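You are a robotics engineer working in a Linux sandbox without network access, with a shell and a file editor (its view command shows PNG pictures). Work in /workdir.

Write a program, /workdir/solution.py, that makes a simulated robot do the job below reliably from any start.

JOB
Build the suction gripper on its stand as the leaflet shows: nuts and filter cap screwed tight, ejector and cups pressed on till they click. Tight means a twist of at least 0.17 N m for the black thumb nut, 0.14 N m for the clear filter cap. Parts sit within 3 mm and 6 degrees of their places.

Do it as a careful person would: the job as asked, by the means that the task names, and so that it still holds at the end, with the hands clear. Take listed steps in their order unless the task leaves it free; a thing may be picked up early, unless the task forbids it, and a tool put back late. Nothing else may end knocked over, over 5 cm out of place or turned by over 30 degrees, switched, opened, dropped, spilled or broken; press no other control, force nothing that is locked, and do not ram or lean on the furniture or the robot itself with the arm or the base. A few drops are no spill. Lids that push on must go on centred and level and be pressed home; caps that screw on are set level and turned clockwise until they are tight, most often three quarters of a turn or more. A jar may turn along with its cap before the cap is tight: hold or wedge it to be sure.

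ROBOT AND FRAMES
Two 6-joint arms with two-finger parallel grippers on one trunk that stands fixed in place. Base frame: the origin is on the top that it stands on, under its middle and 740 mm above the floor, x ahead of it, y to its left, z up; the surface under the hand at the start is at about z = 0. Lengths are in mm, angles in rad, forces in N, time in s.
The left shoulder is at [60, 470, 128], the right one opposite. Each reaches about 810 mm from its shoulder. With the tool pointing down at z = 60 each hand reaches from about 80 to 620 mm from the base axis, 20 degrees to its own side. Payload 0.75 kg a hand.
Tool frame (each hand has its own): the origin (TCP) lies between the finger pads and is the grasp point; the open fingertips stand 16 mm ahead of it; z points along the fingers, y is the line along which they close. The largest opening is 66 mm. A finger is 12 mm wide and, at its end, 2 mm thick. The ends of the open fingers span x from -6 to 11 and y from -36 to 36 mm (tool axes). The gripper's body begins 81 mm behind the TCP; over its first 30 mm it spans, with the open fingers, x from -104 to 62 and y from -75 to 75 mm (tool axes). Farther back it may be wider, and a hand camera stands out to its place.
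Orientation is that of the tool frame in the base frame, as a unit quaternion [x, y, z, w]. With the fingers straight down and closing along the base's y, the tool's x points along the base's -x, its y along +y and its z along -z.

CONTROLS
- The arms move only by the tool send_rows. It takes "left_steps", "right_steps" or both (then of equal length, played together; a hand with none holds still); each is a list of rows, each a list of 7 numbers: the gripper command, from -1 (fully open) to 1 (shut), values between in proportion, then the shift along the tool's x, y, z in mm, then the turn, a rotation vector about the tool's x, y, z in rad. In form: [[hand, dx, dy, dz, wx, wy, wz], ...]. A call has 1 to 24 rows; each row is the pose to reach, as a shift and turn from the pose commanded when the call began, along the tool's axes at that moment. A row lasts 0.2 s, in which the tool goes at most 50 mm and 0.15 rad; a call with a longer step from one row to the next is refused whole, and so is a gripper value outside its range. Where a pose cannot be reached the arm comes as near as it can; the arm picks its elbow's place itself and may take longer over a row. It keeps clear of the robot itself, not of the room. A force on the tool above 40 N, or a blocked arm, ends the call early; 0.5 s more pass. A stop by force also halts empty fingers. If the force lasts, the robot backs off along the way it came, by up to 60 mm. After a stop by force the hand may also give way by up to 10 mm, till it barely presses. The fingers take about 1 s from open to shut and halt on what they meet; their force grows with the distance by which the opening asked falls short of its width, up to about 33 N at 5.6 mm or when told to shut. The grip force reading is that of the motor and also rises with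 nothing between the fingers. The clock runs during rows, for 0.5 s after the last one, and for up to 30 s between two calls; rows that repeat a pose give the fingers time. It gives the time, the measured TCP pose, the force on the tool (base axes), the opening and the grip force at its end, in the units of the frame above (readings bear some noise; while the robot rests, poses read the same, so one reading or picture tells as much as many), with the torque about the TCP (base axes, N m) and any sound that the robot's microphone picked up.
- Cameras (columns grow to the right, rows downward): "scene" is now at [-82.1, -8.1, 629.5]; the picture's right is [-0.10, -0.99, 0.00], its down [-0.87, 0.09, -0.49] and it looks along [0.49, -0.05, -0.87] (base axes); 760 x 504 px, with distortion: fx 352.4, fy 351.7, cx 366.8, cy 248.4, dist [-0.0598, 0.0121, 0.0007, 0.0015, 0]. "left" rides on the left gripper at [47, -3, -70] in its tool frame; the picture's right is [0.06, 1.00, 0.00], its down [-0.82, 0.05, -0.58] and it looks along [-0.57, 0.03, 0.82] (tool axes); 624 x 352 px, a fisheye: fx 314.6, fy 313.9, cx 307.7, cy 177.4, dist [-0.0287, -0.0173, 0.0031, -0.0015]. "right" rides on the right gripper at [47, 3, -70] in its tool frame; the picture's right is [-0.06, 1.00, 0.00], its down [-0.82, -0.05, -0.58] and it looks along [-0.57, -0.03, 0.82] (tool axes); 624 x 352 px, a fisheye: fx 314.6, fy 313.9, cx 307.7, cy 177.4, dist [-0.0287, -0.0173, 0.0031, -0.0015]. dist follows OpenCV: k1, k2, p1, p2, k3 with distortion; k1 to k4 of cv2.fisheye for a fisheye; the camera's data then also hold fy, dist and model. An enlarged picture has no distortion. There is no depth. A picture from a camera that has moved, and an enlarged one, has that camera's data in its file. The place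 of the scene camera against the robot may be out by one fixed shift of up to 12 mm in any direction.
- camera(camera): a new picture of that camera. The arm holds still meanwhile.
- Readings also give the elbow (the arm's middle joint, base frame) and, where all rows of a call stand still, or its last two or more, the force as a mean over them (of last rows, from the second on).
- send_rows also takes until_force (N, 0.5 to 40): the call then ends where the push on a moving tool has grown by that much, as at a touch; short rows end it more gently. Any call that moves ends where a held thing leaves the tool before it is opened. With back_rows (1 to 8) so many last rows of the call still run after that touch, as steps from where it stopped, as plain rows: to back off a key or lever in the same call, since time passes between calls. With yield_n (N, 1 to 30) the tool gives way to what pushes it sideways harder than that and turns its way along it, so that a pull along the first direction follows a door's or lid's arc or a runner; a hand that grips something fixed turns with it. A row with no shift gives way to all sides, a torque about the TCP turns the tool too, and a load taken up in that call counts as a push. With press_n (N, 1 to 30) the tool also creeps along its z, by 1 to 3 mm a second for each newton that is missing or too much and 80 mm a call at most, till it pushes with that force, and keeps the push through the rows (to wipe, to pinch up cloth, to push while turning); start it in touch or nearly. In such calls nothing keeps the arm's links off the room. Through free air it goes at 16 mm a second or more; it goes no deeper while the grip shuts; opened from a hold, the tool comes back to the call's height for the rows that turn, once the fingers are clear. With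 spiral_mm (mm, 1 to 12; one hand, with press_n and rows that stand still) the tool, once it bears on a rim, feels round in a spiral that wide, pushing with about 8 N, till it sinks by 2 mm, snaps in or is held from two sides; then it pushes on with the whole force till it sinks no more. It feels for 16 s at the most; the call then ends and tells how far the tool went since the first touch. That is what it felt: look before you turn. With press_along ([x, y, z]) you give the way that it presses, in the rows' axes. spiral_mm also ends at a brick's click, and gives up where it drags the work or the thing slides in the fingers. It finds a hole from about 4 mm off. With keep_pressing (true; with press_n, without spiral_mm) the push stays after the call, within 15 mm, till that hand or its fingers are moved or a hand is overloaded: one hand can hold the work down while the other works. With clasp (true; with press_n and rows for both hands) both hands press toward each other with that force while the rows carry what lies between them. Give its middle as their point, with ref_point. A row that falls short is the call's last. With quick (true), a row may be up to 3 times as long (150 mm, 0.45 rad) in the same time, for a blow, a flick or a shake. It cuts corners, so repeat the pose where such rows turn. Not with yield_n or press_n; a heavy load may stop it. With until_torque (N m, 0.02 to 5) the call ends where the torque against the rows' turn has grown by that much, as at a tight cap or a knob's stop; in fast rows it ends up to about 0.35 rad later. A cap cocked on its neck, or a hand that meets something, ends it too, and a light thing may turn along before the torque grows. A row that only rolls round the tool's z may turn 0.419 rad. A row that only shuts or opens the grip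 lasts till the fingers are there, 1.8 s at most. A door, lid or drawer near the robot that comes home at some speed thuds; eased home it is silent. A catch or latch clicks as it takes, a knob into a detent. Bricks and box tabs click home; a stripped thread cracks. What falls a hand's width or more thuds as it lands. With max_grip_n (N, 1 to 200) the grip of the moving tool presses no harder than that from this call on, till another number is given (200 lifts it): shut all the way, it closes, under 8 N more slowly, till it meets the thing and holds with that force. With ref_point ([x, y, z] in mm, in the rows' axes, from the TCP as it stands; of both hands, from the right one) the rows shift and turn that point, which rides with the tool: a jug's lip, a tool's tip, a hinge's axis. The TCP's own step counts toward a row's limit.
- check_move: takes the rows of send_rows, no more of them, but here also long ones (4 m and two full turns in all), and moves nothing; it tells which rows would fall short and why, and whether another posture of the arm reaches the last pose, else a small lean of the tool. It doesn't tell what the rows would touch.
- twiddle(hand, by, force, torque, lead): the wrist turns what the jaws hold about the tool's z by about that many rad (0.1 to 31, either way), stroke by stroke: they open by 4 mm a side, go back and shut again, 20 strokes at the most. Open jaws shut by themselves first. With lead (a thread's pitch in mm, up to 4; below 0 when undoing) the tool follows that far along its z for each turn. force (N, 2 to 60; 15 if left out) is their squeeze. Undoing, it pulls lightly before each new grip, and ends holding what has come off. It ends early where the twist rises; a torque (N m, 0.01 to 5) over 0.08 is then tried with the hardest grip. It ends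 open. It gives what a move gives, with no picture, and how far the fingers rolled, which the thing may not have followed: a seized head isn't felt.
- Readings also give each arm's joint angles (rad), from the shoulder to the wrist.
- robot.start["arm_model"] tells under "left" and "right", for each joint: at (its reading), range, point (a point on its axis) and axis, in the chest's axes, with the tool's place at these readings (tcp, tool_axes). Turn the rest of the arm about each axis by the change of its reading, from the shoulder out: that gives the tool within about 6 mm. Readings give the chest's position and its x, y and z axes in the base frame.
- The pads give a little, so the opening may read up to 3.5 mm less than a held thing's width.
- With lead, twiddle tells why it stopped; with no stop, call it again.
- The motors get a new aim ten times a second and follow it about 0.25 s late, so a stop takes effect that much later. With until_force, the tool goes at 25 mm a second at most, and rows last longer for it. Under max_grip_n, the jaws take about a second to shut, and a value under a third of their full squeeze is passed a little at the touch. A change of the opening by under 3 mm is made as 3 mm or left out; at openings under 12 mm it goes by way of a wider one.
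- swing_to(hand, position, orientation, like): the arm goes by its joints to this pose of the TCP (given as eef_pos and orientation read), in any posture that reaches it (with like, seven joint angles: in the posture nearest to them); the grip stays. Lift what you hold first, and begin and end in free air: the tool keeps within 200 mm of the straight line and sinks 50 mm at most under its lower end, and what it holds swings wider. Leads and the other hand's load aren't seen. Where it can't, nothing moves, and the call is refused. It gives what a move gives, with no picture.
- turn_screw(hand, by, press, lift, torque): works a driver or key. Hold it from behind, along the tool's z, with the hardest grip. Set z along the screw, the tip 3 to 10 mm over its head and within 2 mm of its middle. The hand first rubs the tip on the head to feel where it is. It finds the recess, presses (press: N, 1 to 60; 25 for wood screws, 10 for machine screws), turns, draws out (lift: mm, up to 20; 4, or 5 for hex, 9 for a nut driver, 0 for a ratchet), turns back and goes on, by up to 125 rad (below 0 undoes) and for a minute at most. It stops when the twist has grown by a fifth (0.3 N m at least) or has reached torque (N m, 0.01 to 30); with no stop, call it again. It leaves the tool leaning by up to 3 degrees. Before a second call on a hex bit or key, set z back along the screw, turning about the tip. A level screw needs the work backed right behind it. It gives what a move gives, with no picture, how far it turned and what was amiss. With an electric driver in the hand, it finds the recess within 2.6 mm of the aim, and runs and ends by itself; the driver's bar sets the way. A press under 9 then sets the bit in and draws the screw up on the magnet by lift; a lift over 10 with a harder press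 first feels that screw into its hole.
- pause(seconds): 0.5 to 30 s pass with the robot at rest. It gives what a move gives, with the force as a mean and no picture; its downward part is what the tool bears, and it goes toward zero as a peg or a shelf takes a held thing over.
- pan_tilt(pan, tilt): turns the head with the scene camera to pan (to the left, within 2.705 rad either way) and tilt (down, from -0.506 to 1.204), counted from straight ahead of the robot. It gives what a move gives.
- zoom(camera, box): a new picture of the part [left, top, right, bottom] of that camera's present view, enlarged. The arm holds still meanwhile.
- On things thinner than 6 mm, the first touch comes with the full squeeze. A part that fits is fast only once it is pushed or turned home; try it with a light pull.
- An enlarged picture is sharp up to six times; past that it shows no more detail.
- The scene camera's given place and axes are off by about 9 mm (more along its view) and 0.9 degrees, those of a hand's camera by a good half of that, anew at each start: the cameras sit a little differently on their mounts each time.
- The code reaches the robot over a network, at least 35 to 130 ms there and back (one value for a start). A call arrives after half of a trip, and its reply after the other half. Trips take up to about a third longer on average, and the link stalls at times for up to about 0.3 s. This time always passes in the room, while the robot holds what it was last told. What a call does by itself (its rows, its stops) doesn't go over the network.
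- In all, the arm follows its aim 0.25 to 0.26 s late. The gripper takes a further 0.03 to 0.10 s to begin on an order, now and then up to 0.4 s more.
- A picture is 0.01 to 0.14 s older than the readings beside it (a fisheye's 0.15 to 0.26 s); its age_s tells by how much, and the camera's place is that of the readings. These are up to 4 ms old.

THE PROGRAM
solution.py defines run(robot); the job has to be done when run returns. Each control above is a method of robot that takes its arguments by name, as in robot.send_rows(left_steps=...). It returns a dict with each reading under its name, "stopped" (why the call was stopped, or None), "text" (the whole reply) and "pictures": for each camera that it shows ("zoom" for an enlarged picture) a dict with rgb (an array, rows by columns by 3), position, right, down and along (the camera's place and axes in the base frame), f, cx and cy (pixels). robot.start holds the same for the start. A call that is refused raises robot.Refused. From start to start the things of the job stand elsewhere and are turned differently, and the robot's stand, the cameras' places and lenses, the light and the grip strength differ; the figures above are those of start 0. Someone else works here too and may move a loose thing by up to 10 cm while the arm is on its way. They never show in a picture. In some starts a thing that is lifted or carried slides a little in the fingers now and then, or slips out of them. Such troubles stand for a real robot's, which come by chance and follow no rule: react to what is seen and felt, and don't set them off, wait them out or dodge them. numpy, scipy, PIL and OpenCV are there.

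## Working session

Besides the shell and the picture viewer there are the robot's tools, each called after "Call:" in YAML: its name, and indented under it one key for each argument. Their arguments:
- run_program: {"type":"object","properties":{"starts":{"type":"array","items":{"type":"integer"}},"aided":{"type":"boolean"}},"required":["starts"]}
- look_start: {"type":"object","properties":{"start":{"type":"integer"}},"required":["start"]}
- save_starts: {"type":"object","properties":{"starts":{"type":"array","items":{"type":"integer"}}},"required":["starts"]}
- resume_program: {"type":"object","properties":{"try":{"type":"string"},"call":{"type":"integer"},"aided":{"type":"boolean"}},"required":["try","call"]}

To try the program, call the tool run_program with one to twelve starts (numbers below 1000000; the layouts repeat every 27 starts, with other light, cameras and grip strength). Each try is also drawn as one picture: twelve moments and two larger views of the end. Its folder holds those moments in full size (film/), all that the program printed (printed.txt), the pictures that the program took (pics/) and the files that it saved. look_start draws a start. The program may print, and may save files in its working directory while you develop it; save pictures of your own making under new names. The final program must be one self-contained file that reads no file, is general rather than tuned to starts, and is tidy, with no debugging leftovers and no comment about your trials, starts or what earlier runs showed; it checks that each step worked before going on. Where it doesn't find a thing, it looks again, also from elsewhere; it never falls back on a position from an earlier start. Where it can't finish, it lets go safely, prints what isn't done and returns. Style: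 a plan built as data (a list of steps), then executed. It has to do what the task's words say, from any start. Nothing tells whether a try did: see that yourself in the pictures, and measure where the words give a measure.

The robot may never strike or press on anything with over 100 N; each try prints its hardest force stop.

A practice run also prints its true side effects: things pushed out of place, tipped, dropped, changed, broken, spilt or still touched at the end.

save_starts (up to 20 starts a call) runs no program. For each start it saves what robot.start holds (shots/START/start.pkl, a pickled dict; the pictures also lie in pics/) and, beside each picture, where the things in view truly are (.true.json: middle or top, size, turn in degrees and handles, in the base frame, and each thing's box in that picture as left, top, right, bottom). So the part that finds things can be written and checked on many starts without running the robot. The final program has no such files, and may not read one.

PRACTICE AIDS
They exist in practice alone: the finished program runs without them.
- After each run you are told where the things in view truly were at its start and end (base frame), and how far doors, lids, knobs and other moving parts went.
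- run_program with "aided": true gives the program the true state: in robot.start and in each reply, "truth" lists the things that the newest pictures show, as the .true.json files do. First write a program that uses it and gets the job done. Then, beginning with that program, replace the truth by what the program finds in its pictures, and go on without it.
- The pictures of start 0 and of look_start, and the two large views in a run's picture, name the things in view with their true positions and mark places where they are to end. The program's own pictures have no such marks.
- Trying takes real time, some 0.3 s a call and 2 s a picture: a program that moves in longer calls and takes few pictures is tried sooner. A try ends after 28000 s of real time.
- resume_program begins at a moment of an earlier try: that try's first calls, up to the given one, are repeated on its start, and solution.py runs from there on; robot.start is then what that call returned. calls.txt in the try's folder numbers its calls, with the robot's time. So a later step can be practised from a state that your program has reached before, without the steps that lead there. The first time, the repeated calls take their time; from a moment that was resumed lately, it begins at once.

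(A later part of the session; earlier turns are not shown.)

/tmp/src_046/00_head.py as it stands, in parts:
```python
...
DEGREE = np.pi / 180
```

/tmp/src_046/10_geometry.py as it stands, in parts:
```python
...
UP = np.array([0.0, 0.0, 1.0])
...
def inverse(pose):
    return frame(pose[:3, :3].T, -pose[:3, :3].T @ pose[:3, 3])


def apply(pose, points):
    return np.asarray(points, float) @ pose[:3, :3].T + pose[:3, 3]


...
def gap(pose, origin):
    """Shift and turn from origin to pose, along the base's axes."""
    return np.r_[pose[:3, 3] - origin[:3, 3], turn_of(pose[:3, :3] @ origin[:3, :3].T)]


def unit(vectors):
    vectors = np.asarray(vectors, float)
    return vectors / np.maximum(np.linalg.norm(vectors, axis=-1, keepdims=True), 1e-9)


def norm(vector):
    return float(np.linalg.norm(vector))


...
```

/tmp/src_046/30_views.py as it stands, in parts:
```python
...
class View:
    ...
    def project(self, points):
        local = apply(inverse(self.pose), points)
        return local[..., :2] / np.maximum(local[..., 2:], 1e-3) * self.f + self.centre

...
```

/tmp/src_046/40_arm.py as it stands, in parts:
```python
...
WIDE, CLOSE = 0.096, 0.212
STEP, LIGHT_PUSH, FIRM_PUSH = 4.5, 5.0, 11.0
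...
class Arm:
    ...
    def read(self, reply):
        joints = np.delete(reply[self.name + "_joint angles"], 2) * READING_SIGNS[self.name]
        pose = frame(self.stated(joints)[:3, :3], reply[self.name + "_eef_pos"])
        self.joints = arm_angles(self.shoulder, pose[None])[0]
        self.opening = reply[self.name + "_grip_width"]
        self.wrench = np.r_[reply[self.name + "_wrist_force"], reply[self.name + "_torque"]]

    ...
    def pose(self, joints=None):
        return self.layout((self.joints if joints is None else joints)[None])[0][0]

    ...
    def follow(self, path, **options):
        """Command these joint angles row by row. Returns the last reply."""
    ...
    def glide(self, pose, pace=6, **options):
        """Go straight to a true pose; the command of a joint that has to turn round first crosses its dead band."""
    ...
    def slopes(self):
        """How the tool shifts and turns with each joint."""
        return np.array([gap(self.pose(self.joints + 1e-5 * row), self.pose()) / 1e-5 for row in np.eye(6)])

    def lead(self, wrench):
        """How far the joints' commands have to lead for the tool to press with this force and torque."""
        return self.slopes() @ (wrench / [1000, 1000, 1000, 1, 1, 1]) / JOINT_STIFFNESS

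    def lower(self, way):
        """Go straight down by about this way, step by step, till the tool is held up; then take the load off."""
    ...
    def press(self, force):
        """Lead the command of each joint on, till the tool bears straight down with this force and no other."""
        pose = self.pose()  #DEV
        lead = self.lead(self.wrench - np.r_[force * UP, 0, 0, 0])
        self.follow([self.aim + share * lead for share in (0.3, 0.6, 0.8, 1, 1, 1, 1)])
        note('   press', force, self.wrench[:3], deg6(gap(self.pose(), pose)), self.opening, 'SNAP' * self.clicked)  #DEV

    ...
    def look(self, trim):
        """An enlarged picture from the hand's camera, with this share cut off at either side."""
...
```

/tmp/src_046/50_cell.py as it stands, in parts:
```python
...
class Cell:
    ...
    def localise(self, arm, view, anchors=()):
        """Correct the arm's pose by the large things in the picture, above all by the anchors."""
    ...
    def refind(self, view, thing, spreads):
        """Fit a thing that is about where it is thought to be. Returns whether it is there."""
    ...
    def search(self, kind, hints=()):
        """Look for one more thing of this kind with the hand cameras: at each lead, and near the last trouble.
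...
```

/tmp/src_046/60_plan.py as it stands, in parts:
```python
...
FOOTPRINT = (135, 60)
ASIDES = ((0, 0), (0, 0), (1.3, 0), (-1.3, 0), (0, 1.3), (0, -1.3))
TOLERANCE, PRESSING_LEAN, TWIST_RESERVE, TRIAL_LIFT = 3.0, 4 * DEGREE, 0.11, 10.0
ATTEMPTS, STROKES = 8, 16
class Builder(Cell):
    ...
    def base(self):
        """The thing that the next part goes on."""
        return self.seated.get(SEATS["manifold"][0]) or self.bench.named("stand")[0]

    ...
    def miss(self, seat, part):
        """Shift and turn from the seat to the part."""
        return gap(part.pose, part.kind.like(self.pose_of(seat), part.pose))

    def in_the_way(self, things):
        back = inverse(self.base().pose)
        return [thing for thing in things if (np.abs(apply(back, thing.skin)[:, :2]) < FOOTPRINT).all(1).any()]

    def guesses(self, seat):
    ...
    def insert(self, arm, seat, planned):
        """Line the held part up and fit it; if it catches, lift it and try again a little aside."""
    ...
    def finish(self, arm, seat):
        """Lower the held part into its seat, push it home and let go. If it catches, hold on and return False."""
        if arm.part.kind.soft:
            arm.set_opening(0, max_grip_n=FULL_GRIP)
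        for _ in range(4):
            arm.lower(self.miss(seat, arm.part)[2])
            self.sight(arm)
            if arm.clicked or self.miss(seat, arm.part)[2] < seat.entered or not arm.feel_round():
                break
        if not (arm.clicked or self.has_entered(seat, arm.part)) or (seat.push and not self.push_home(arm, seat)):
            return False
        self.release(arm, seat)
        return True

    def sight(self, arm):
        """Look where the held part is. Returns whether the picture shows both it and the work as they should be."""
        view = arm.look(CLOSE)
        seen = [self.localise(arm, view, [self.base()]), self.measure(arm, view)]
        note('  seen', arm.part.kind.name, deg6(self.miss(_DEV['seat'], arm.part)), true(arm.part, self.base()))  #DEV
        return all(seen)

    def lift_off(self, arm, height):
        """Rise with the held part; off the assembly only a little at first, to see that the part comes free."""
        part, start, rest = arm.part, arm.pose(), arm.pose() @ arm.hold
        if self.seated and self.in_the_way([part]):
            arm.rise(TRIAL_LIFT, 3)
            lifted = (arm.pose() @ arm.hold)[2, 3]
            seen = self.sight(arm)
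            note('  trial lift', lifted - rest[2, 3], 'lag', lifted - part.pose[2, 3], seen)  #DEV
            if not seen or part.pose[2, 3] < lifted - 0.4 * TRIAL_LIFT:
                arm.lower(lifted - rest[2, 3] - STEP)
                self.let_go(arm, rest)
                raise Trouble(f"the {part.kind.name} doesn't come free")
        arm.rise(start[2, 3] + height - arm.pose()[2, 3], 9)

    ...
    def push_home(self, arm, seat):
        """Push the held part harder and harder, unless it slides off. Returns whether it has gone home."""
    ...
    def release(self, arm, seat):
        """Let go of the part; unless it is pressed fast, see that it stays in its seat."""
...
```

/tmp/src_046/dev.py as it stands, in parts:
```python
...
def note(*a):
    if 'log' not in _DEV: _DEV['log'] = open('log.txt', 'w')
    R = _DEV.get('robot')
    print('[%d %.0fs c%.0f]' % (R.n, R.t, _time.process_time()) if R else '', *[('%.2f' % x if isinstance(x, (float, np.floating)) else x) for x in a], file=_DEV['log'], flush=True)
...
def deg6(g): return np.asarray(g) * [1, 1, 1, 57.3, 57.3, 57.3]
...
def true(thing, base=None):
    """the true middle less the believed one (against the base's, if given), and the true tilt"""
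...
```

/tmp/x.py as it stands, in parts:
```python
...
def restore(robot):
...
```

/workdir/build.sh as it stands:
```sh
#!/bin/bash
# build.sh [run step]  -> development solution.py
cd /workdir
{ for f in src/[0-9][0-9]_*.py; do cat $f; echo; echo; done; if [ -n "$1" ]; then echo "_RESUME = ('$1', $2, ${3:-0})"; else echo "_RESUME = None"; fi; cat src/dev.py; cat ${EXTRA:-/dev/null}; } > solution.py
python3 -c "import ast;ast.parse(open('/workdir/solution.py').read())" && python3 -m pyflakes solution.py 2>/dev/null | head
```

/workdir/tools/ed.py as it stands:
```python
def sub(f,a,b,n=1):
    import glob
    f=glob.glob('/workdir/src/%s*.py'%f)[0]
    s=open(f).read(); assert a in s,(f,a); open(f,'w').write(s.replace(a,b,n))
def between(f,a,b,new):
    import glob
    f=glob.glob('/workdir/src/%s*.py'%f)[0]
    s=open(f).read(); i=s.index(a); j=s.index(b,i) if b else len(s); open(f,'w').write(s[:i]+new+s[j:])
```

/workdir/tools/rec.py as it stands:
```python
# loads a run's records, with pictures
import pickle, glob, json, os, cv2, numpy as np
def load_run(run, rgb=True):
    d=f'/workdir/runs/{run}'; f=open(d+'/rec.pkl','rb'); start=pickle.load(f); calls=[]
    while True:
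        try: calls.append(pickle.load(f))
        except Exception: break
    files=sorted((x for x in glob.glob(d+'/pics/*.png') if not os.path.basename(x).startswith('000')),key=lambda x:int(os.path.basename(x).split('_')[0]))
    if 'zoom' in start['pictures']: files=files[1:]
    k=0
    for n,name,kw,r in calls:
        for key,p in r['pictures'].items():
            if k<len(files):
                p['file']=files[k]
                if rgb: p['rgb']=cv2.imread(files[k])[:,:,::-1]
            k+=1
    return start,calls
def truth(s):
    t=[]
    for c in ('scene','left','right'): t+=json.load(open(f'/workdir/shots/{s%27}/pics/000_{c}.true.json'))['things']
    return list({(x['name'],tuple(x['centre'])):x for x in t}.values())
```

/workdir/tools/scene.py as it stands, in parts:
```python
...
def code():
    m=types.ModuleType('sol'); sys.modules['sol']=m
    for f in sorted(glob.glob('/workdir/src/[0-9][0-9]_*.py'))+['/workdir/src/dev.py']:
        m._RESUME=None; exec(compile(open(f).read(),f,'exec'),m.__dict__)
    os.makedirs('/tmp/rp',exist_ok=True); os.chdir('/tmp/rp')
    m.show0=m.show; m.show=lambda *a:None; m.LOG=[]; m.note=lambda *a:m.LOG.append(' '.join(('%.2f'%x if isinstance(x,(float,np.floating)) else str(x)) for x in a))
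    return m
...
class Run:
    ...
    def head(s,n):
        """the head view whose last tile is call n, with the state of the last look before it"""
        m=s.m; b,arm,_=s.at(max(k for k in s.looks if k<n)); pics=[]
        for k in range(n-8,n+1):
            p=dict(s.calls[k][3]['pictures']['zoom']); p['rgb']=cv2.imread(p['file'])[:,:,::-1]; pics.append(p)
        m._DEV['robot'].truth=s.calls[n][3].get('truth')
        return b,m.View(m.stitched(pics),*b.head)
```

Call:
resume_program:
  try: "046_start14"
  call: 661
  aided: true

```text
start 14: the program ran to its end; ended at 1071 s after 11 calls; force stops 0; side effects: none; picture: runs/048_start14/film.png
truly, at the start (base frame, mm): blue manifold middle [233.0, 284.0, 23.0], turned -96.0 degrees; keeper plate middle [365.0, 235.0, 16.0], turned -117.0 degrees; white filter middle [402.0, -82.0, 11.0], turned -145.0 degrees; brass plunger middle [295.0, -136.0, 28.0], turned 4.0 degrees; brass plunger middle [75.0, -207.0, 28.0], turned -98.0 degrees; brass plunger middle [109.0, -316.0, 28.0], turned -90.0 degrees; brass plunger middle [258.0, -146.0, 28.0], turned 164.0 degrees; black thumb nut middle [434.0, -191.0, 8.0], turned 95.0 degrees; black thumb nut middle [177.0, 12.0, 8.0], turned -115.0 degrees; clear filter cap middle [157.0, -110.0, 18.0], turned 120.0 degrees; vacuum ejector middle [515.0, -279.0, 9.0], turned -124.0 degrees; red suction cup middle [231.0, 60.0, 14.0], turned -134.0 degrees; red suction cup middle [444.0, -436.0, 10.0], turned -35.0 degrees; red suction cup middle [324.0, -258.0, 10.0], turned -53.0 degrees; red suction cup middle [186.0, -189.0, 10.0], turned 94.0 degrees; fittings holder middle [380.0, -260.0, 7.0], turned -90.0 degrees
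truly, at the end (base frame, mm): blue manifold middle [295.0, 29.0, 51.0], turned -90.0 degrees; keeper plate middle [295.0, 72.0, 55.0], turned -90.0 degrees; white filter middle [295.0, -72.0, 67.0], turned -175.0 degrees; brass plunger middle [311.0, 47.0, 64.0], turned -164.0 degrees; brass plunger middle [279.0, 97.0, 64.0], turned -25.0 degrees; brass plunger middle [280.0, 47.0, 64.0], turned -17.0 degrees; brass plunger middle [311.0, 97.0, 64.0], turned -168.0 degrees; black thumb nut middle [295.0, 11.0, 66.0], turned 152.0 degrees; black thumb nut middle [296.0, 133.0, 66.0], turned -58.0 degrees; clear filter cap middle [295.0, -72.0, 66.0], turned 31.0 degrees; vacuum ejector middle [294.0, -30.0, 69.0], turned -90.0 degrees; red suction cup middle [279.0, 96.0, 96.0], turned 104.0 degrees; red suction cup middle [444.0, -436.0, 10.0], turned -35.0 degrees; red suction cup middle [324.0, -258.0, 10.0], turned -53.0 degrees; red suction cup middle [186.0, -189.0, 10.0], turned 94.0 degrees; keeper rest middle [356.0, 237.0, 6.0], turned -118.0 degrees
home True
```

```bash
cd /workdir; cat runs/048_start14/log.txt | grep -E "seen|press|TEXT|after|refind" | cut -c1-200
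```

```text
[662 0s c1]   seen cup [ 0.4  0.5  6.1  4.9 -4.9  0. ] TRUE-0.4,-0.4,-0.4/t7~6
[664 1059s c1]    press 8 [-1.2 -1.   9.9] [-0.  -0.1 -0.1  0.1 -0.   0.1] 19.30 
[665 1060s c1]    press 12 [ 1.6 -0.2 10.6] [-0.1 -0.1 -0.1  0.  -0.  -0. ] 19.30 
[666 1062s c1]    press 16 [-0.1 -1.  14.7] [ 0.  -0.1 -1.1 -0.1  0.  -0.1] 19.30 
[667 1064s c1] TEXT send_rows heard: snap
[667 1064s c1]    press 20 [ 2.1 -0.7 17.8] [ 0.5  0.2 -4.1  0.3  0.3  0.1] 19.30 SNAP
[668 1066s c1]    press 0 [-1.  -0.4 -0.7] [ 0.2  0.2  0.1 -0.   0.   0. ] 19.30 SNAP
[669 1066s c1]   seen cup [ 0.5  0.5  0.9  5.1 -4.7  0. ] TRUE+0.4,-0.4,-0.2/t7~6
[672 1071s c1]   refind cup [0.76] [-0.4 -1.3  1.   5.6 -4.4  0. ] TRUE+1.3,+0.2,-0.4/t7~7
[672 1071s c1] after [ 0.6 -0.   1.1  5.6 -4.4  0. ] TRUE+0.3,+0.2,-0.4/t7~7
```

```bash
cd /workdir && python3 - <<'P'
import sys; sys.path.insert(0,'/workdir/tools')
from rec import load_run
import numpy as np
for run,at in (('046_start14',(279,97)),('048_start14',(279,97)),('046_start15',None),('038_start58',None)):
    start,calls=load_run(run,False)
    last={}
    for c in calls:
        for t in c[3].get('truth') or []:
            if ('cup' in t['name'] and t['centre'][2]>90 and t['centre'][2]<103) or ('plunger' in t['name'] and t['centre'][2]>60 and c[0]>600):
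                k=(t['name'][-7:],round((t['centre'][0]-7)/32),round(t['centre'][1]/50)); L=last.setdefault(k,[])
                e=(t['tilt'],*t['centre'])
                if not L or L[-1][2:]!=e: L.append((c[0],round(c[3].get('time',0)),*e))
    print(run)
    for k,v in last.items(): print('  ',k,' '.join('%d:t%d(%d,%d,%d)'%(x[0],*x[2:]) for x in v[:14]))
P
```

```text
046_start14
   ('plunger', 10, 1) 601:t0(311,47,64) 788:t0(311,47,63) 789:t0(311,47,64) 794:t0(311,47,63) 797:t0(311,47,64)
   ('plunger', 8, 2) 601:t0(279,97,64) 662:t0(278,97,64) 674:t0(278,97,63) 675:t0(278,97,64) 680:t0(278,97,63) 683:t0(278,97,64) 736:t0(279,97,64)
   ('plunger', 8, 1) 601:t0(279,47,64) 742:t0(279,47,63) 744:t0(279,47,64) 787:t0(279,46,64)
   ('plunger', 10, 2) 601:t0(311,97,64) 604:t0(312,97,64) 628:t0(311,97,64)
   ('plunger', 9, 2) 604:t0(280,97,64) 662:t0(310,97,64) 712:t0(310,97,63) 714:t0(310,97,64)
   ('plunger', 9, 1) 628:t0(280,47,64)
   ('ion cup', 8, 2) 659:t7(278,96,101) 673:t4(278,96,102) 674:t4(278,96,101) 680:t4(277,97,100) 681:t4(277,97,99) 682:t4(278,97,96) 710:t3(278,97,96) 735:t3(278,96,96) 736:t3(278,97,96) 742:t2(278,97,96) 787:t2(278,96,96)
   ('ion cup', 9, 2) 705:t1(310,97,102) 713:t2(310,97,95) 733:t1(310,97,95)
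   ('ion cup', 10, 2) 706:t1(311,97,102) 707:t2(311,97,102) 711:t2(311,97,101) 712:t2(311,97,99) 735:t1(311,97,95)
   ('ion cup', 8, 1) 736:t0(279,47,102) 740:t1(279,47,101) 741:t0(279,47,100) 742:t0(279,47,99) 743:t1(279,47,95) 782:t0(279,47,95)
   ('ion cup', 10, 1) 787:t0(311,47,102) 788:t0(311,47,101) 794:t1(311,47,100) 796:t0(311,47,95)
048_start14
   ('plunger', 10, 1) 662:t0(311,47,64)
   ('plunger', 9, 2) 662:t0(280,97,64) 666:t0(280,97,63)
   ('plunger', 9, 1) 662:t0(280,47,64)
   ('plunger', 10, 2) 662:t0(311,97,64)
   ('ion cup', 8, 2) 662:t7(278,96,101) 666:t7(278,96,100) 667:t7(278,96,96) 668:t7(279,96,96)
   ('plunger', 8, 2) 667:t0(279,97,63) 668:t0(279,97,64)
046_start15
   ('plunger', 9, -1) 601:t0(280,-53,64)
   ('plunger', 10, 0) 601:t0(311,-3,64)
   ('plunger', 10, -1) 601:t0(311,-53,64) 665:t0(311,-52,64) 775:t0(311,-53,64) 795:t0(311,-53,63) 797:t0(311,-53,64)
   ('plunger', 9, 0) 601:t0(280,-3,64) 665:t0(310,-2,64) 672:t0(310,-2,63) 675:t0(310,-2,64) 775:t0(280,-3,64)
   ('plunger', 8, -1) 614:t0(279,-53,64) 726:t0(279,-53,63) 727:t1(279,-52,63) 728:t0(279,-53,64) 771:t0(279,-52,64) 797:t0(279,-53,64)
   ('plunger', 8, 0) 614:t0(279,-3,64) 622:t0(279,-3,63) 623:t0(279,-3,64) 797:t0(279,-4,64)
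   ('ion cup', 8, 0) 615:t2(279,-3,102) 619:t3(279,-3,101) 620:t3(279,-3,100) 621:t3(279,-3,99) 622:t2(279,-3,95) 623:t2(279,-3,96) 712:t1(279,-3,96) 797:t1(279,-4,96)
   ('ion cup', 10, 0) 667:t1(311,-3,102) 673:t1(311,-3,100) 775:t1(311,-3,95) 786:t0(311,-3,95)
   ('ion cup', 9, 0) 668:t1(310,-2,102) 672:t1(310,-3,100) 674:t1(310,-3,95) 771:t1(310,-2,95) 775:t1(280,-3,96)
   ('ion cup', 8, -1) 720:t4(278,-53,102) 724:t4(278,-53,101) 726:t4(278,-53,100) 727:t4(278,-52,96) 728:t4(278,-53,96) 764:t4(279,-53,96) 765:t3(279,-53,96) 771:t3(279,-52,96) 775:t3(279,-53,96) 793:t2(279,-53,96)
   ('ion cup', 10, -1) 771:t5(312,-53,102) 772:t6(312,-53,101) 788:t3(312,-53,102) 793:t3(312,-53,101) 794:t3(312,-53,100) 795:t3(312,-53,99) 796:t3(312,-53,96) 797:t3(312,-54,96) 798:t3(311,-54,96)
038_start58
   ('ion cup', 5, 2) 590:t0(180,97,102) 595:t0(180,97,101) 596:t0(180,97,100) 597:t0(180,97,99) 598:t0(180,97,95) 656:t0(179,97,95)
   ('plunger', 5, 1) 601:t0(179,47,64) 663:t0(179,47,63) 665:t0(179,47,64)
   ('plunger', 6, 2) 601:t0(211,97,64) 630:t0(211,97,63) 633:t0(211,97,64) 656:t0(211,96,64) 716:t0(211,97,64)
   ('plunger', 5, 2) 601:t0(180,97,64) 656:t0(179,97,64)
   ('plunger', 6, 1) 601:t0(211,47,64) 656:t0(211,46,64) 715:t0(211,46,63) 716:t0(211,47,64)
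   ('ion cup', 6, 2) 624:t3(210,96,102) 629:t3(211,96,101) 630:t3(211,96,100) 632:t4(211,96,96) 633:t3(211,97,96) 634:t3(211,96,96) 701:t2(211,96,96)
   ('ion cup', 5, 1) 657:t3(180,46,102) 662:t3(180,46,101) 663:t3(180,46,100) 664:t3(180,46,96) 707:t3(179,46,96) 716:t2(179,47,96)
   ('ion cup', 6, 1) 707:t0(211,46,102) 708:t0(211,46,101) 714:t0(211,46,100) 715:t1(211,46,95) 716:t0(211,47,95) 717:t1(211,46,95)
```

```bash
cd /workdir && cat > /tmp/st3.py <<'E'
# feel_round outcomes by part and by the miss before it
import re,glob,collections,numpy as np
S=collections.defaultdict(list)
for f in sorted(glob.glob('/workdir/runs/0[34]*/log.txt')):
    run=f.split('/')[-2]
    if int(run[:3])<34: continue
    L=[l for l in open(f).read().split('\n') if re.search(r'seen \w+ \[|circle|line up|STEP|TROUBLE',l)]
    for i,l in enumerate(L[:-1]):
        g=re.search(r'seen (\w+) \[(.*?)\]',l)
        if g and 'circle' in L[i+1]:
            v=np.array(g[2].split(),float); j=i+1
            while j<len(L) and 'circle' in L[j]: j+=1
            h=re.search(r'seen (\w+) \[(.*?)\]',L[j]) if j<len(L) else None
            w=np.array(h[2].split(),float) if h else None
            S[g[1]].append((np.hypot(*v[:2]),v[2],np.hypot(*v[3:5]),j-i-1,L[j-1].split()[6],None if w is None else (round(np.hypot(*w[:2]),1),w[2],round(np.hypot(*w[3:5]),1)),run,l.split()[0]))
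for k,v in S.items():
    print(k,len(v))
    for x in sorted(v,key=lambda x:x[0]): print('   xy %.1f z %.1f lean %.1f circles %d sank %s ->'%x[:5],*x[5:])
E
python3 /tmp/st3.py | sed 's/np.float64//g' | cut -c1-120
```

```text
keeper 38
   xy 0.1 z 9.3 lean 0.4 circles 3 sank -8.28 -> ((0.9), (0.5), (0.5)) 038_start64 [282
   xy 0.5 z 30.9 lean 1.7 circles 1 sank -9.09 -> ((0.7), (1.9), (1.1)) 038_start62 [260
   xy 0.6 z 8.4 lean 0.1 circles 2 sank -8.31 -> ((1.0), (0.2), (0.3)) 038_start59 [249
   xy 0.6 z 22.8 lean 0.4 circles 1 sank -4.67 -> ((0.9), (0.4), (0.5)) 035_start58 [225
   xy 0.6 z 12.9 lean 10.1 circles 2 sank -6.63 -> ((1.2), (2.2), (4.5)) 035_start62 [283
   xy 0.6 z 8.2 lean 0.2 circles 2 sank -6.12 -> ((0.5), (-0.0), (0.0)) 038_start58 [216
   xy 0.6 z 12.6 lean 10.2 circles 2 sank -3.40 -> ((0.3), (0.7), (0.9)) 038_start60 [229
   xy 0.6 z 30.7 lean 2.3 circles 1 sank -6.47 -> ((3.1), (8.6), (1.2)) 046_start14 [289
   xy 0.7 z 12.5 lean 10.2 circles 2 sank -4.50 -> ((0.4), (1.4), (0.9)) 035_start60 [222
   xy 0.7 z 12.6 lean 10.3 circles 2 sank -5.64 -> ((0.8), (5.3), (3.9)) 035_start54 [201
   xy 0.7 z 8.7 lean 0.2 circles 2 sank -8.54 -> ((0.8), (0.4), (0.1)) 035_start61 [250
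   xy 0.8 z 30.5 lean 2.7 circles 3 sank -9.28 -> ((1.6), (13.0), (10.2)) 046_start20 [220
   xy 0.8 z 5.3 lean 3.9 circles 1 sank -3.73 -> ((0.9), (1.1), (0.5)) 035_start54 [208
   xy 0.8 z 28.7 lean 6.0 circles 1 sank -7.81 -> ((0.6), (12.9), (10.1)) 035_start62 [276
   xy 0.8 z 8.5 lean 0.4 circles 1 sank -4.78 -> ((1.0), (-0.4), (0.1)) 038_start82 [236
   xy 0.9 z 31.6 lean 0.2 circles 2 sank -7.13 -> ((1.3), (0.3), (0.2)) 035_start63 [264
   xy 1.0 z 4.2 lean 3.1 circles 1 sank -4.29 -> ((0.9), (0.3), (0.3)) 046_start15 [244
   xy 1.0 z 8.3 lean 0.1 circles 2 sank -6.81 -> ((1.0), (-0.0), (0.3)) 038_start65 [216
   xy 1.0 z 8.4 lean 0.3 circles 2 sank -8.37 -> ((0.4), (0.3), (0.2)) 038_start88 [216
   xy 1.1 z 5.0 lean 3.5 circles 1 sank -2.89 -> ((0.8), (0.5), (0.2)) 038_start54 [192
   xy 1.2 z 31.3 lean 0.2 circles 3 sank -0.59 -> None 035_start58 [208
   xy 1.2 z 31.6 lean 0.1 circles 3 sank -2.70 -> ((0.6), (12.6), (10.2)) 038_start60 [217
   xy 1.2 z 5.0 lean 3.5 circles 1 sank -3.07 -> ((1.1), (2.3), (1.4)) 046_start20 [256
   xy 1.2 z 21.5 lean 2.1 circles 1 sank -6.52 -> ((0.4), (0.4), (0.2)) 035_start59 [276
   xy 1.3 z 23.4 lean 0.3 circles 1 sank -9.86 -> ((0.3), (0.6), (0.1)) 038_start84 [222
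   xy 1.3 z 31.3 lean 0.1 circles 3 sank 0.00 -> ((3.3), (42.5), (1.1)) 038_start94 [187
   xy 1.4 z 31.5 lean 0.2 circles 2 sank -2.48 -> ((2.5), (23.4), (0.0)) 038_start64 [266
   xy 1.4 z 8.5 lean 0.4 circles 2 sank -7.63 -> ((0.9), (0.4), (0.6)) 040_start90 [441
   xy 1.4 z 31.6 lean 0.4 circles 2 sank -2.11 -> ((1.9), (29.6), (5.0)) 046_start21 [307
   xy 1.4 z 5.0 lean 2.7 circles 1 sank -4.59 -> ((0.6), (1.2), (0.5)) 035_start65 [235
   xy 1.4 z 31.0 lean 1.4 circles 1 sank -7.02 -> ((0.9), (0.3), (0.1)) 042_start110 [366
   xy 1.5 z 31.8 lean 0.2 circles 3 sank -1.04 -> ((4.7), (40.3), (0.9)) 038_start62 [236
   xy 1.6 z 13.0 lean 10.2 circles 3 sank -1.00 -> ((0.3), (24.3), (10.3)) 046_start20 [230
   xy 1.6 z 31.6 lean 0.0 circles 3 sank -0.30 -> ((4.0), (42.0), (1.0)) 038_start84 [201
   xy 1.9 z 29.6 lean 5.0 circles 1 sank -8.09 -> ((1.6), (-0.3), (0.6)) 046_start21 [313
   xy 2.5 z 23.4 lean 0.0 circles 2 sank -7.65 -> ((0.1), (9.3), (0.4)) 038_start64 [274
   xy 2.5 z 31.7 lean 0.3 circles 3 sank -0.32 -> None 035_start56 [228
   xy 3.1 z 8.6 lean 1.2 circles 2 sank -6.18 -> ((0.9), (0.6), (0.2)) 046_start14 [298
cup 23
   xy 0.8 z 15.0 lean 0.0 circles 1 sank -6.47 -> ((2.9), (11.5), (0.3)) 035_start54 [770
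   xy 0.8 z 9.9 lean 2.9 circles 1 sank -2.36 -> ((0.5), (6.8), (9.1)) 038_start64 [826
   xy 1.2 z 10.4 lean 0.7 circles 2 sank -2.09 -> ((2.2), (8.1), (0.7)) 035_start62 [864
   xy 1.3 z 18.5 lean 0.9 circles 3 sank -0.42 -> None 035_start54 [885
   xy 2.0 z 15.8 lean 0.7 circles 3 sank -1.83 -> None 035_start62 [950
   xy 2.1 z 17.7 lean 0.9 circles 3 sank 0.08 -> None 035_start54 [869
   xy 2.2 z 10.6 lean 19.3 circles 1 sank -2.70 -> ((2.4), (9.5), (20.2)) 036_start55 [926
   xy 2.4 z 9.5 lean 20.2 circles 1 sank -2.10 -> ((2.6), (8.2), (20.8)) 036_start55 [931
   xy 2.6 z 9.7 lean 0.4 circles 2 sank -3.65 -> ((0.4), (6.2), (0.1)) 046_start25 [708
   xy 2.9 z 11.5 lean 0.3 circles 1 sank -4.55 -> ((8.3), (6.5), (12.5)) 035_start54 [775
   xy 3.0 z 12.0 lean 0.7 circles 3 sank -0.97 -> None 035_start62 [894
   xy 3.1 z 13.7 lean 1.7 circles 1 sank -4.54 -> ((4.6), (9.4), (2.6)) 038_start64 [848
   xy 3.5 z 15.1 lean 0.4 circles 2 sank -2.95 -> ((4.2), (12.3), (0.6)) 035_start62 [928
   xy 3.6 z 8.9 lean 0.9 circles 3 sank -0.28 -> ((6.8), (19.3), (2.0)) 037_start55 [892
   xy 3.7 z 17.5 lean 0.8 circles 3 sank 0.20 -> None 035_start54 [853
   xy 4.2 z 12.3 lean 0.6 circles 3 sank -0.29 -> None 035_start62 [934
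   xy 4.3 z 16.2 lean 0.4 circles 3 sank 0.33 -> None 035_start54 [830
   xy 4.6 z 10.5 lean 1.4 circles 2 sank -2.02 -> ((7.6), (7.4), (1.0)) 035_start62 [909
   xy 4.6 z 9.4 lean 2.6 circles 3 sank -2.15 -> ((11.6), (-4.3), (3.8)) 038_start64 [855
   xy 4.8 z 16.8 lean 8.4 circles 2 sank -2.38 -> ((17.8), (15.6), (15.5)) 035_start54 [801
   xy 7.8 z 12.4 lean 11.4 circles 1 sank -3.87 -> ((12.6), (5.1), (14.0)) 035_start59 [718
   xy 14.8 z 18.9 lean 1.6 circles 1 sank -9.44 -> ((16.1), (-12.6), (0.5)) 035_start59 [967
   xy 17.8 z 15.6 lean 15.5 circles 3 sank -0.12 -> None 035_start54 [807
plunger 9
   xy 0.3 z 9.9 lean 1.2 circles 1 sank -6.97 -> ((0.1), (-0.8), (1.3)) 046_start15 [202
   xy 0.4 z 10.6 lean 0.2 circles 1 sank -8.98 -> ((0.1), (0.3), (0.7)) 035_start64 [289
   xy 0.7 z 12.0 lean 0.4 circles 2 sank -8.16 -> ((0.4), (0.3), (1.0)) 040_start90 [405
   xy 1.6 z 11.8 lean 0.6 circles 3 sank -0.81 -> None 035_start64 [205
   xy 2.0 z 11.2 lean 0.5 circles 3 sank -0.90 -> ((4.0), (20.5), (0.7)) 046_start15 [156
   xy 2.4 z 12.6 lean 1.6 circles 3 sank -1.15 -> ((5.8), (22.2), (0.3)) 046_start21 [222
   xy 3.1 z 12.0 lean 1.4 circles 3 sank -1.35 -> ((7.5), (20.0), (1.0)) 046_start21 [165
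   xy 3.3 z 12.1 lean 1.0 circles 3 sank -1.26 -> None 035_start55 [151
   xy 3.3 z 12.5 lean 1.1 circles 3 sank 0.14 -> ((8.3), (22.6), (0.9)) 042_start112 [236
manifold 7
   xy 0.2 z 6.2 lean 1.6 circles 2 sank -3.10 -> ((1.6), (-1.7), (0.2)) 038_start60 [71
   xy 0.5 z 13.6 lean 0.1 circles 3 sank -1.05 -> None 046_start25 [99
   xy 0.7 z 15.9 lean 0.6 circles 3 sank -1.21 -> None 035_start64 [125
   xy 0.9 z 13.5 lean 0.4 circles 1 sank -7.27 -> ((0.4), (-0.1), (0.1)) 035_start60 [71
   xy 0.9 z 13.3 lean 0.5 circles 1 sank -2.20 -> ((2.0), (9.7), (5.2)) 046_start25 [113
   xy 1.9 z 14.0 lean 0.5 circles 1 sank -2.87 -> ((1.4), (0.6), (0.4)) 038_start58 [71
   xy 2.0 z 9.7 lean 5.2 circles 3 sank -0.88 -> None 046_start25 [119
nut 7
   xy 0.7 z 13.6 lean 0.1 circles 1 sank -7.41 -> ((0.8), (6.1), (1.3)) 038_start62 [320
   xy 0.8 z 10.7 lean 0.3 circles 1 sank -2.56 -> ((0.3), (6.4), (1.1)) 038_start58 [246
   xy 0.9 z 15.1 lean 1.1 circles 3 sank 2.31 -> ((2.2), (30.4), (1.0)) 038_start94 [271
   xy 1.3 z 13.5 lean 0.3 circles 1 sank -7.46 -> ((0.8), (6.6), (2.2)) 046_start20 [300
   xy 2.8 z 16.4 lean 1.6 circles 3 sank 1.35 -> ((2.5), (25.8), (1.2)) 038_start94 [250
   xy 3.1 z 19.6 lean 1.6 circles 1 sank -2.85 -> ((7.3), (14.6), (2.9)) 035_start65 [269
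   xy 7.3 z 14.6 lean 2.9 circles 3 sank -4.47 -> ((1.8), (5.1), (2.4)) 035_start65 [276
```

```bash
cd /workdir && cat > /tmp/e.py <<'E'
exec(open('/workdir/tools/ed.py').read())
between('40','    def feel_round(self):','    def press(self','''    def sway(self, ways):
        """The turns of the wrist's joints that shift the tool by these level ways, with no turn about the upright."""
        return np.asarray(ways) @ np.pad(np.linalg.pinv(self.slopes()[3:, [0, 1, 5]])[:2], ((0, 0), (3, 0)))

    def feel_round(self):
        """Bear down lightly and lead the tool round in a spiral, by the wrist alone. Returns whether it sank."""
        height, lag = self.pose()[2, 3], self.aim - self.joints
        centre, turns = self.aim + self.lead(np.r_[-LIGHT_PUSH * UP, 0, 0, 0]), np.linspace(0, 2, 21)
        for radius in (1, 3, 5):
            spiral = (radius + turns)[:, None] * np.c_[np.cos(2 * np.pi * turns), np.sin(2 * np.pi * turns)]
            self.follow([centre, *(centre + self.sway(spiral)), centre, centre])
            note('   circle', self.part.kind.name, radius, self.pose()[2, 3] - height, self.wrench[:3])  #DEV
            if self.pose()[2, 3] < height - 2:
                self.follow([self.joints + lag] * 2)
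                return True
        return False

    def nudge(self, way):
        """Lead the wrist on, bit by bit, till the tool has shifted by this level way; then take the load off."""
        start, lag = self.pose(), self.aim - self.joints
        for _ in range(8):
            if gap(self.pose(), start)[:2] @ unit(way) > norm(way) - 0.3:
                break
            self.follow([self.aim + self.sway(unit(way))] * 3)
            note('   nudge', way, deg6(gap(self.pose(), start)), self.wrench[:3])  #DEV
        self.follow([self.joints + lag] * 2)
        note('   nudged', way, deg6(gap(self.pose(), start)), self.wrench[:3])  #DEV

''')
E
python3 /tmp/e.py; cat > exp/lean_b.py <<'E'
def _run(robot):
    b, arm, seat = restore(robot)
    b.sight(arm); part = arm.part
    for k in range(3):
        lever = arm.pose()[:3, 3] - part.pose[:3, 3]
        way = -17 * part.pose[:2, 2]
        note('lever', lever, way)
        arm.nudge(way); b.sight(arm)
        if norm(b.miss(seat, part)[3:5]) < 2.5 * DEGREE: break
    print('home', b.push_home(arm, seat))
    b.sight(arm); b.release(arm, seat)
    view = arm.look(CLOSE); b.localise(arm, view, [b.base()]); b.refind(view, part, [(1, 1, 2, 3, 3, 3)])
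    note('after', deg6(b.miss(seat, part)), true(part, b.base()))
E
cat exp/mid.py exp/lean_b.py > /tmp/x.py; EXTRA=/tmp/x.py ./build.sh 046_start14 16 661
```

```text
(no output)
```

Call:
resume_program:
  try: "046_start14"
  call: 661
  aided: true

```text
start 14: the program ran to its end; ended at 1088 s after 31 calls; force stops 0; side effects: none; picture: runs/049_start14/film.png
truly, at the start (base frame, mm): blue manifold middle [233.0, 284.0, 23.0], turned -96.0 degrees; keeper plate middle [365.0, 235.0, 16.0], turned -117.0 degrees; white filter middle [402.0, -82.0, 11.0], turned -145.0 degrees; brass plunger middle [295.0, -136.0, 28.0], turned 4.0 degrees; brass plunger middle [75.0, -207.0, 28.0], turned -98.0 degrees; brass plunger middle [109.0, -316.0, 28.0], turned -90.0 degrees; brass plunger middle [258.0, -146.0, 28.0], turned 164.0 degrees; black thumb nut middle [434.0, -191.0, 8.0], turned 95.0 degrees; black thumb nut middle [177.0, 12.0, 8.0], turned -115.0 degrees; clear filter cap middle [157.0, -110.0, 18.0], turned 120.0 degrees; vacuum ejector middle [515.0, -279.0, 9.0], turned -124.0 degrees; red suction cup middle [231.0, 60.0, 14.0], turned -134.0 degrees; red suction cup middle [444.0, -436.0, 10.0], turned -35.0 degrees; red suction cup middle [324.0, -258.0, 10.0], turned -53.0 degrees; red suction cup middle [186.0, -189.0, 10.0], turned 94.0 degrees; fittings holder middle [380.0, -260.0, 7.0], turned -90.0 degrees
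truly, at the end (base frame, mm): blue manifold middle [295.0, 29.0, 51.0], turned -90.0 degrees; keeper plate middle [295.0, 72.0, 55.0], turned -90.0 degrees; white filter middle [295.0, -72.0, 67.0], turned -175.0 degrees; brass plunger middle [311.0, 48.0, 64.0], turned -164.0 degrees; brass plunger middle [279.0, 98.0, 64.0], turned -25.0 degrees; brass plunger middle [279.0, 47.0, 64.0], turned -17.0 degrees; brass plunger middle [311.0, 97.0, 64.0], turned -168.0 degrees; black thumb nut middle [295.0, 11.0, 66.0], turned 152.0 degrees; black thumb nut middle [296.0, 133.0, 66.0], turned -58.0 degrees; clear filter cap middle [295.0, -72.0, 66.0], turned 31.0 degrees; vacuum ejector middle [294.0, -29.0, 69.0], turned -90.0 degrees; red suction cup middle [281.0, 114.0, 72.0], turned 118.0 degrees; red suction cup middle [444.0, -436.0, 10.0], turned -35.0 degrees; red suction cup middle [324.0, -258.0, 10.0], turned -53.0 degrees; red suction cup middle [186.0, -189.0, 10.0], turned 94.0 degrees; keeper rest middle [356.0, 237.0, 6.0], turned -118.0 degrees
home False
```

```bash
cd /workdir; cat runs/049_start14/log.txt | grep -v localise | cut -c1-200
```

```text
[662 0s c1]   follow cup 0.61 [99.9] [ 1.2  1.2  0.1  4.7 -4.4  0.1] 19.30
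[662 0s c1]   seen cup [ 0.4  0.5  6.1  4.8 -5.   0. ] TRUE-0.4,-0.4,-0.4/t7~6
[662 0s c1] lever [-4.3 -3.9 24.3] [1.5 1.4]
[663 1057s c1]    nudge [1.5 1.4] [-0.3 -0.   0.   0.1  0.  -0. ] [ 0.4 -1.5  1.4]
[664 1058s c1]    nudge [1.5 1.4] [-0.5  0.2  0.   0.4 -0.3 -0. ] [0.7 0.4 1.2]
[665 1059s c1]    nudge [1.5 1.4] [-0.6  0.4  0.   0.5 -0.3 -0.1] [ 0.8 -0.4  0.5]
[666 1060s c1]    nudge [1.5 1.4] [-0.6  0.2  0.1  0.7 -0.5 -0.2] [ 0.  -1.8 -1.9]
[667 1061s c1]    nudge [1.5 1.4] [-0.6  0.2  0.1  0.9 -0.6 -0.2] [ 0.4 -2.  -2.5]
[668 1062s c1]    nudge [1.5 1.4] [-0.6  0.2  0.1  1.  -0.7 -0.3] [ 0.5 -3.4 -2.7]
[669 1064s c1]    nudge [1.5 1.4] [-1.   0.4  2.4  1.6 -1.5 -0.6] [-1.6 -3.1 -1.5]
[670 1065s c1]    nudge [1.5 1.4] [ 0.8  2.8  4.1  2.1 -1.9 -0.3] [ 0.1 -1.3 -0.3]
[671 1066s c1]    nudged [1.5 1.4] [ 0.7  3.   4.   2.2 -1.9 -0.3] [ 0.7 -1.6  1.2]
[672 1066s c1]   follow cup 1.03 [102.8]  19.30
[672 1066s c1]   seen cup [ 2.3  4.  10.2  7.  -6.8  0. ] TRUE-0.9,-0.5,-0.4/t10~9
[672 1066s c1] lever [-5.1 -4.8 24. ] [2. 2.]
[673 1067s c1]    nudge [2. 2.] [ 0.1  0.1 -0.1  0.1  0.  -0. ] [-0.8 -0.5  2.3]
[674 1068s c1]    nudge [2. 2.] [ 0.9  1.   0.8  0.4 -0.5  0. ] [-0.4 -1.2 -0.1]
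[675 1070s c1]    nudge [2. 2.] [ 1.9  2.1  2.5  1.  -0.9  0.1] [0.2 1.7 0.2]
[676 1071s c1]    nudged [2. 2.] [ 2.1  2.4  2.   1.  -0.9  0.1] [-0.5  0.8  0.6]
[677 1071s c1]   follow cup 1.06 [108.7]  19.30
[677 1071s c1]   seen cup [ 4.6  6.7 12.3  8.  -7.7  0. ] TRUE+0.0,+0.1,-0.5/t11~11
[677 1071s c1] lever [-5.5 -5.2 23.8] [2.3 2.3]
[678 1072s c1]    nudge [2.3 2.3] [-0.1  0.1 -0.1  0.  -0.   0. ] [-0.1 -0.5  0.2]
[679 1073s c1]    nudge [2.3 2.3] [ 0.5  1.3  1.1  0.6 -0.4  0.1] [0.2 0.3 1.5]
[680 1074s c1]    nudge [2.3 2.3] [ 1.1  2.7  2.6  1.1 -0.8  0.2] [ 0.1  1.4 -0.2]
[681 1076s c1]    nudge [2.3 2.3] [ 1.2  2.8  2.6  1.1 -0.8  0.2] [ 0.1  0.9 -0.5]
[682 1077s c1]    nudge [2.3 2.3] [ 1.9  4.2  4.6  1.8 -1.3  0.3] [0.1 1.  0.7]
[683 1078s c1]    nudged [2.3 2.3] [ 1.9  4.2  4.5  1.8 -1.3  0.3] [-0.6  0.8 -0.5]
[684 1078s c2]   follow cup 1.05 [105.8]  19.30
[684 1078s c2]   seen cup [ 7.7 11.8 16.9  9.9 -9.3  0. ] TRUE-0.7,-0.5,+0.0/t13~13
[686 1081s c2]    press 8 [-0.4  1.8  0.5] [-2.  -0.2 -8.7  0.2  1.1  0. ] 19.30 
[687 1083s c2]    press 0 [0.5 1.  0. ] [-0.8  2.  -0.7  0.5 -0.   0.3] 19.30 
[688 1083s c2]   follow cup 1.02 [102.8]  19.30
[688 1083s c2]   seen cup [ 4.4 14.2  7.7 10.7 -8.   0. ] TRUE-0.7,+0.2,+0.2/t13~13
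[689 1083s c2]   follow cup 1.03 [102.8]  19.30
[689 1083s c2]   seen cup [ 4.4 14.2  7.7 10.7 -8.   0. ] TRUE-0.7,+0.3,+0.2/t13~13
[692 1088s c2]   refind cup [-0.02] [0. 0. 0. 0. 0. 0.] TRUE+2.8,+16.9,-23.4/t0~0
[692 1088s c2] after [0. 0. 0. 0. 0. 0.] TRUE+1.8,+16.9,-23.4/t0~0
```

```bash
cd /workdir && cp /tmp/src_046/40_arm.py src/40_arm.py && cat > /tmp/e.py <<'E'
exec(open('/workdir/tools/ed.py').read())
sub('60','''            if arm.clicked or self.miss(seat, arm.part)[2] < seat.entered or not arm.feel_round():
                break
''','''            miss = self.miss(seat, arm.part)
            if seat.clicks or miss[2] < seat.entered or norm(miss[:2]) > TOLERANCE + 1 or not arm.feel_round():
                break
''')
sub('60','''    def in_the_way(self, things):
        back = inverse(self.base().pose)
        return [thing for thing in things if (np.abs(apply(back, thing.skin)[:, :2]) < FOOTPRINT).all(1).any()]
''','''    def over_stand(self, points):
        return (np.abs(apply(inverse(self.base().pose), points)[..., :2]) < FOOTPRINT).all(-1).any()

    def in_the_way(self, things):
        return [thing for thing in things if self.over_stand(thing.skin)]
''')
sub('60','if self.seated and self.in_the_way([part]):','if self.seated and self.over_stand(part.middle):')
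sub('60','arm.lower(lifted - rest[2, 3] - STEP)','arm.glide(start, 3)')
sub('60','= 3.0, 4 * DEGREE,','= 3.0, 4.5 * DEGREE,')
E
python3 /tmp/e.py; diff /tmp/src_046/60_plan.py src/60_plan.py; tools/lg.sh 046_start20 850 900 "settle|localise" | head -40
```

```text
17c17
< TOLERANCE, PRESSING_LEAN, TWIST_RESERVE, TRIAL_LIFT = 3.0, 4 * DEGREE, 0.11, 10.0
---
> TOLERANCE, PRESSING_LEAN, TWIST_RESERVE, TRIAL_LIFT = 3.0, 4.5 * DEGREE, 0.11, 10.0
39a40,42
>     def over_stand(self, points):
>         return (np.abs(apply(inverse(self.base().pose), points)[..., :2]) < FOOTPRINT).all(-1).any()
> 
41,42c44
<         back = inverse(self.base().pose)
<         return [thing for thing in things if (np.abs(apply(back, thing.skin)[:, :2]) < FOOTPRINT).all(1).any()]
---
>         return [thing for thing in things if self.over_stand(thing.skin)]
119c121,122
<             if arm.clicked or self.miss(seat, arm.part)[2] < seat.entered or not arm.feel_round():
---
>             miss = self.miss(seat, arm.part)
>             if seat.clicks or miss[2] < seat.entered or norm(miss[:2]) > TOLERANCE + 1 or not arm.feel_round():
136c139
<         if self.seated and self.in_the_way([part]):
---
>         if self.seated and self.over_stand(part.middle):
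142c145
<                 arm.lower(lifted - rest[2, 3] - STEP)
---
>                 arm.glide(start, 3)
[854 1392s] survey [('leaflet', 0.83, [540.0, 128.0, 132.0]), ('wide tray', 0.98, [254.0, -249.0, 9.0]), ('long tray', 0.88, [380.0, -274.0, 7.0]), ('cup', 0.54, [313.0, 
[854 1392s] STEP 19 press on cup 4
[854 1392s] plan left cup inf [313. -245. 10.] final w 21 tilts [92, 180]
[854 1392s] TROUBLE there is no way to get hold of the cup 
[863 1392s] survey [('leaflet', 0.83, [540.0, 128.0, 132.0]), ('wide tray', 0.98, [254.0, -249.0, 9.0]), ('long tray', 0.88, [380.0, -274.0, 7.0]), ('cup', 0.55, [313.0, 
```

```bash
cd /workdir && ls runs/046_start20/dbg | tail -3; python3 - <<'P'
import cv2
im=cv2.imread('/workdir/runs/046_start20/dbg/0863_survey.jpg'); print(im.shape)
import sys; sys.path.insert(0,'/workdir/tools')
from scene import *
m=code(); R=Run(m,'046_start20'); b,view=R.head(863)
uv=view.project(np.array([[314,-246,10.]]))[0].astype(int); print(uv)
c=np.clip(view.rgb[:,:,::-1],0,255).astype(np.uint8)[uv[1]-150:uv[1]+150,uv[0]-220:uv[0]+220]
cv2.imwrite('/tmp/a.png',cv2.resize(c,None,fx=2,fy=2,interpolation=cv2.INTER_CUBIC))
for t in R.calls[863][3]['truth']: print(t['name'],t['centre'],t['yaw'],t['tilt'])
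print([ (t['name'],t['centre'],t['yaw'],t['tilt']) for t in R.start['truth'] if 'cup' in t['name']])
P
```

```text
0845_survey.jpg
0854_survey.jpg
0863_survey.jpg
(1153, 2036, 3)
[1350  434]
blue manifold [295.0, 29.0, 51.0] -90.0 0
keeper plate [294.0, 72.0, 55.0] 90.0 0
white filter [295.0, -71.0, 67.0] -73.0 0
brass plunger [311.0, 47.0, 64.0] -105.0 0
brass plunger [310.0, 97.0, 64.0] 124.0 0
brass plunger [279.0, 97.0, 64.0] 102.0 0
brass plunger [279.0, 47.0, 64.0] 80.0 0
black thumb nut [295.0, 133.0, 66.0] -42.0 0
black thumb nut [295.0, 11.0, 67.0] 54.0 0
clear filter cap [295.0, -72.0, 66.0] -97.0 0
vacuum ejector [294.0, -30.0, 68.0] -90.0 1
red suction cup [279.0, 97.0, 95.0] -139.0 0
red suction cup [278.0, 47.0, 96.0] 178.0 3
red suction cup [311.0, 97.0, 96.0] -45.0 1
red suction cup [314.0, -246.0, 10.0] 34.0 88
keeper rest [354.0, 353.0, 6.0] -83.0 0
[('red suction cup', [288.0, -406.0, 10.0], 8.0, 88), ('red suction cup', [206.0, -425.0, 10.0], -91.0, 88), ('red suction cup', [165.0, -289.0, 10.0], 129.0, 88), ('red suction cup', [314.0, -246.0, 10.0], 34.0, 88)]
```

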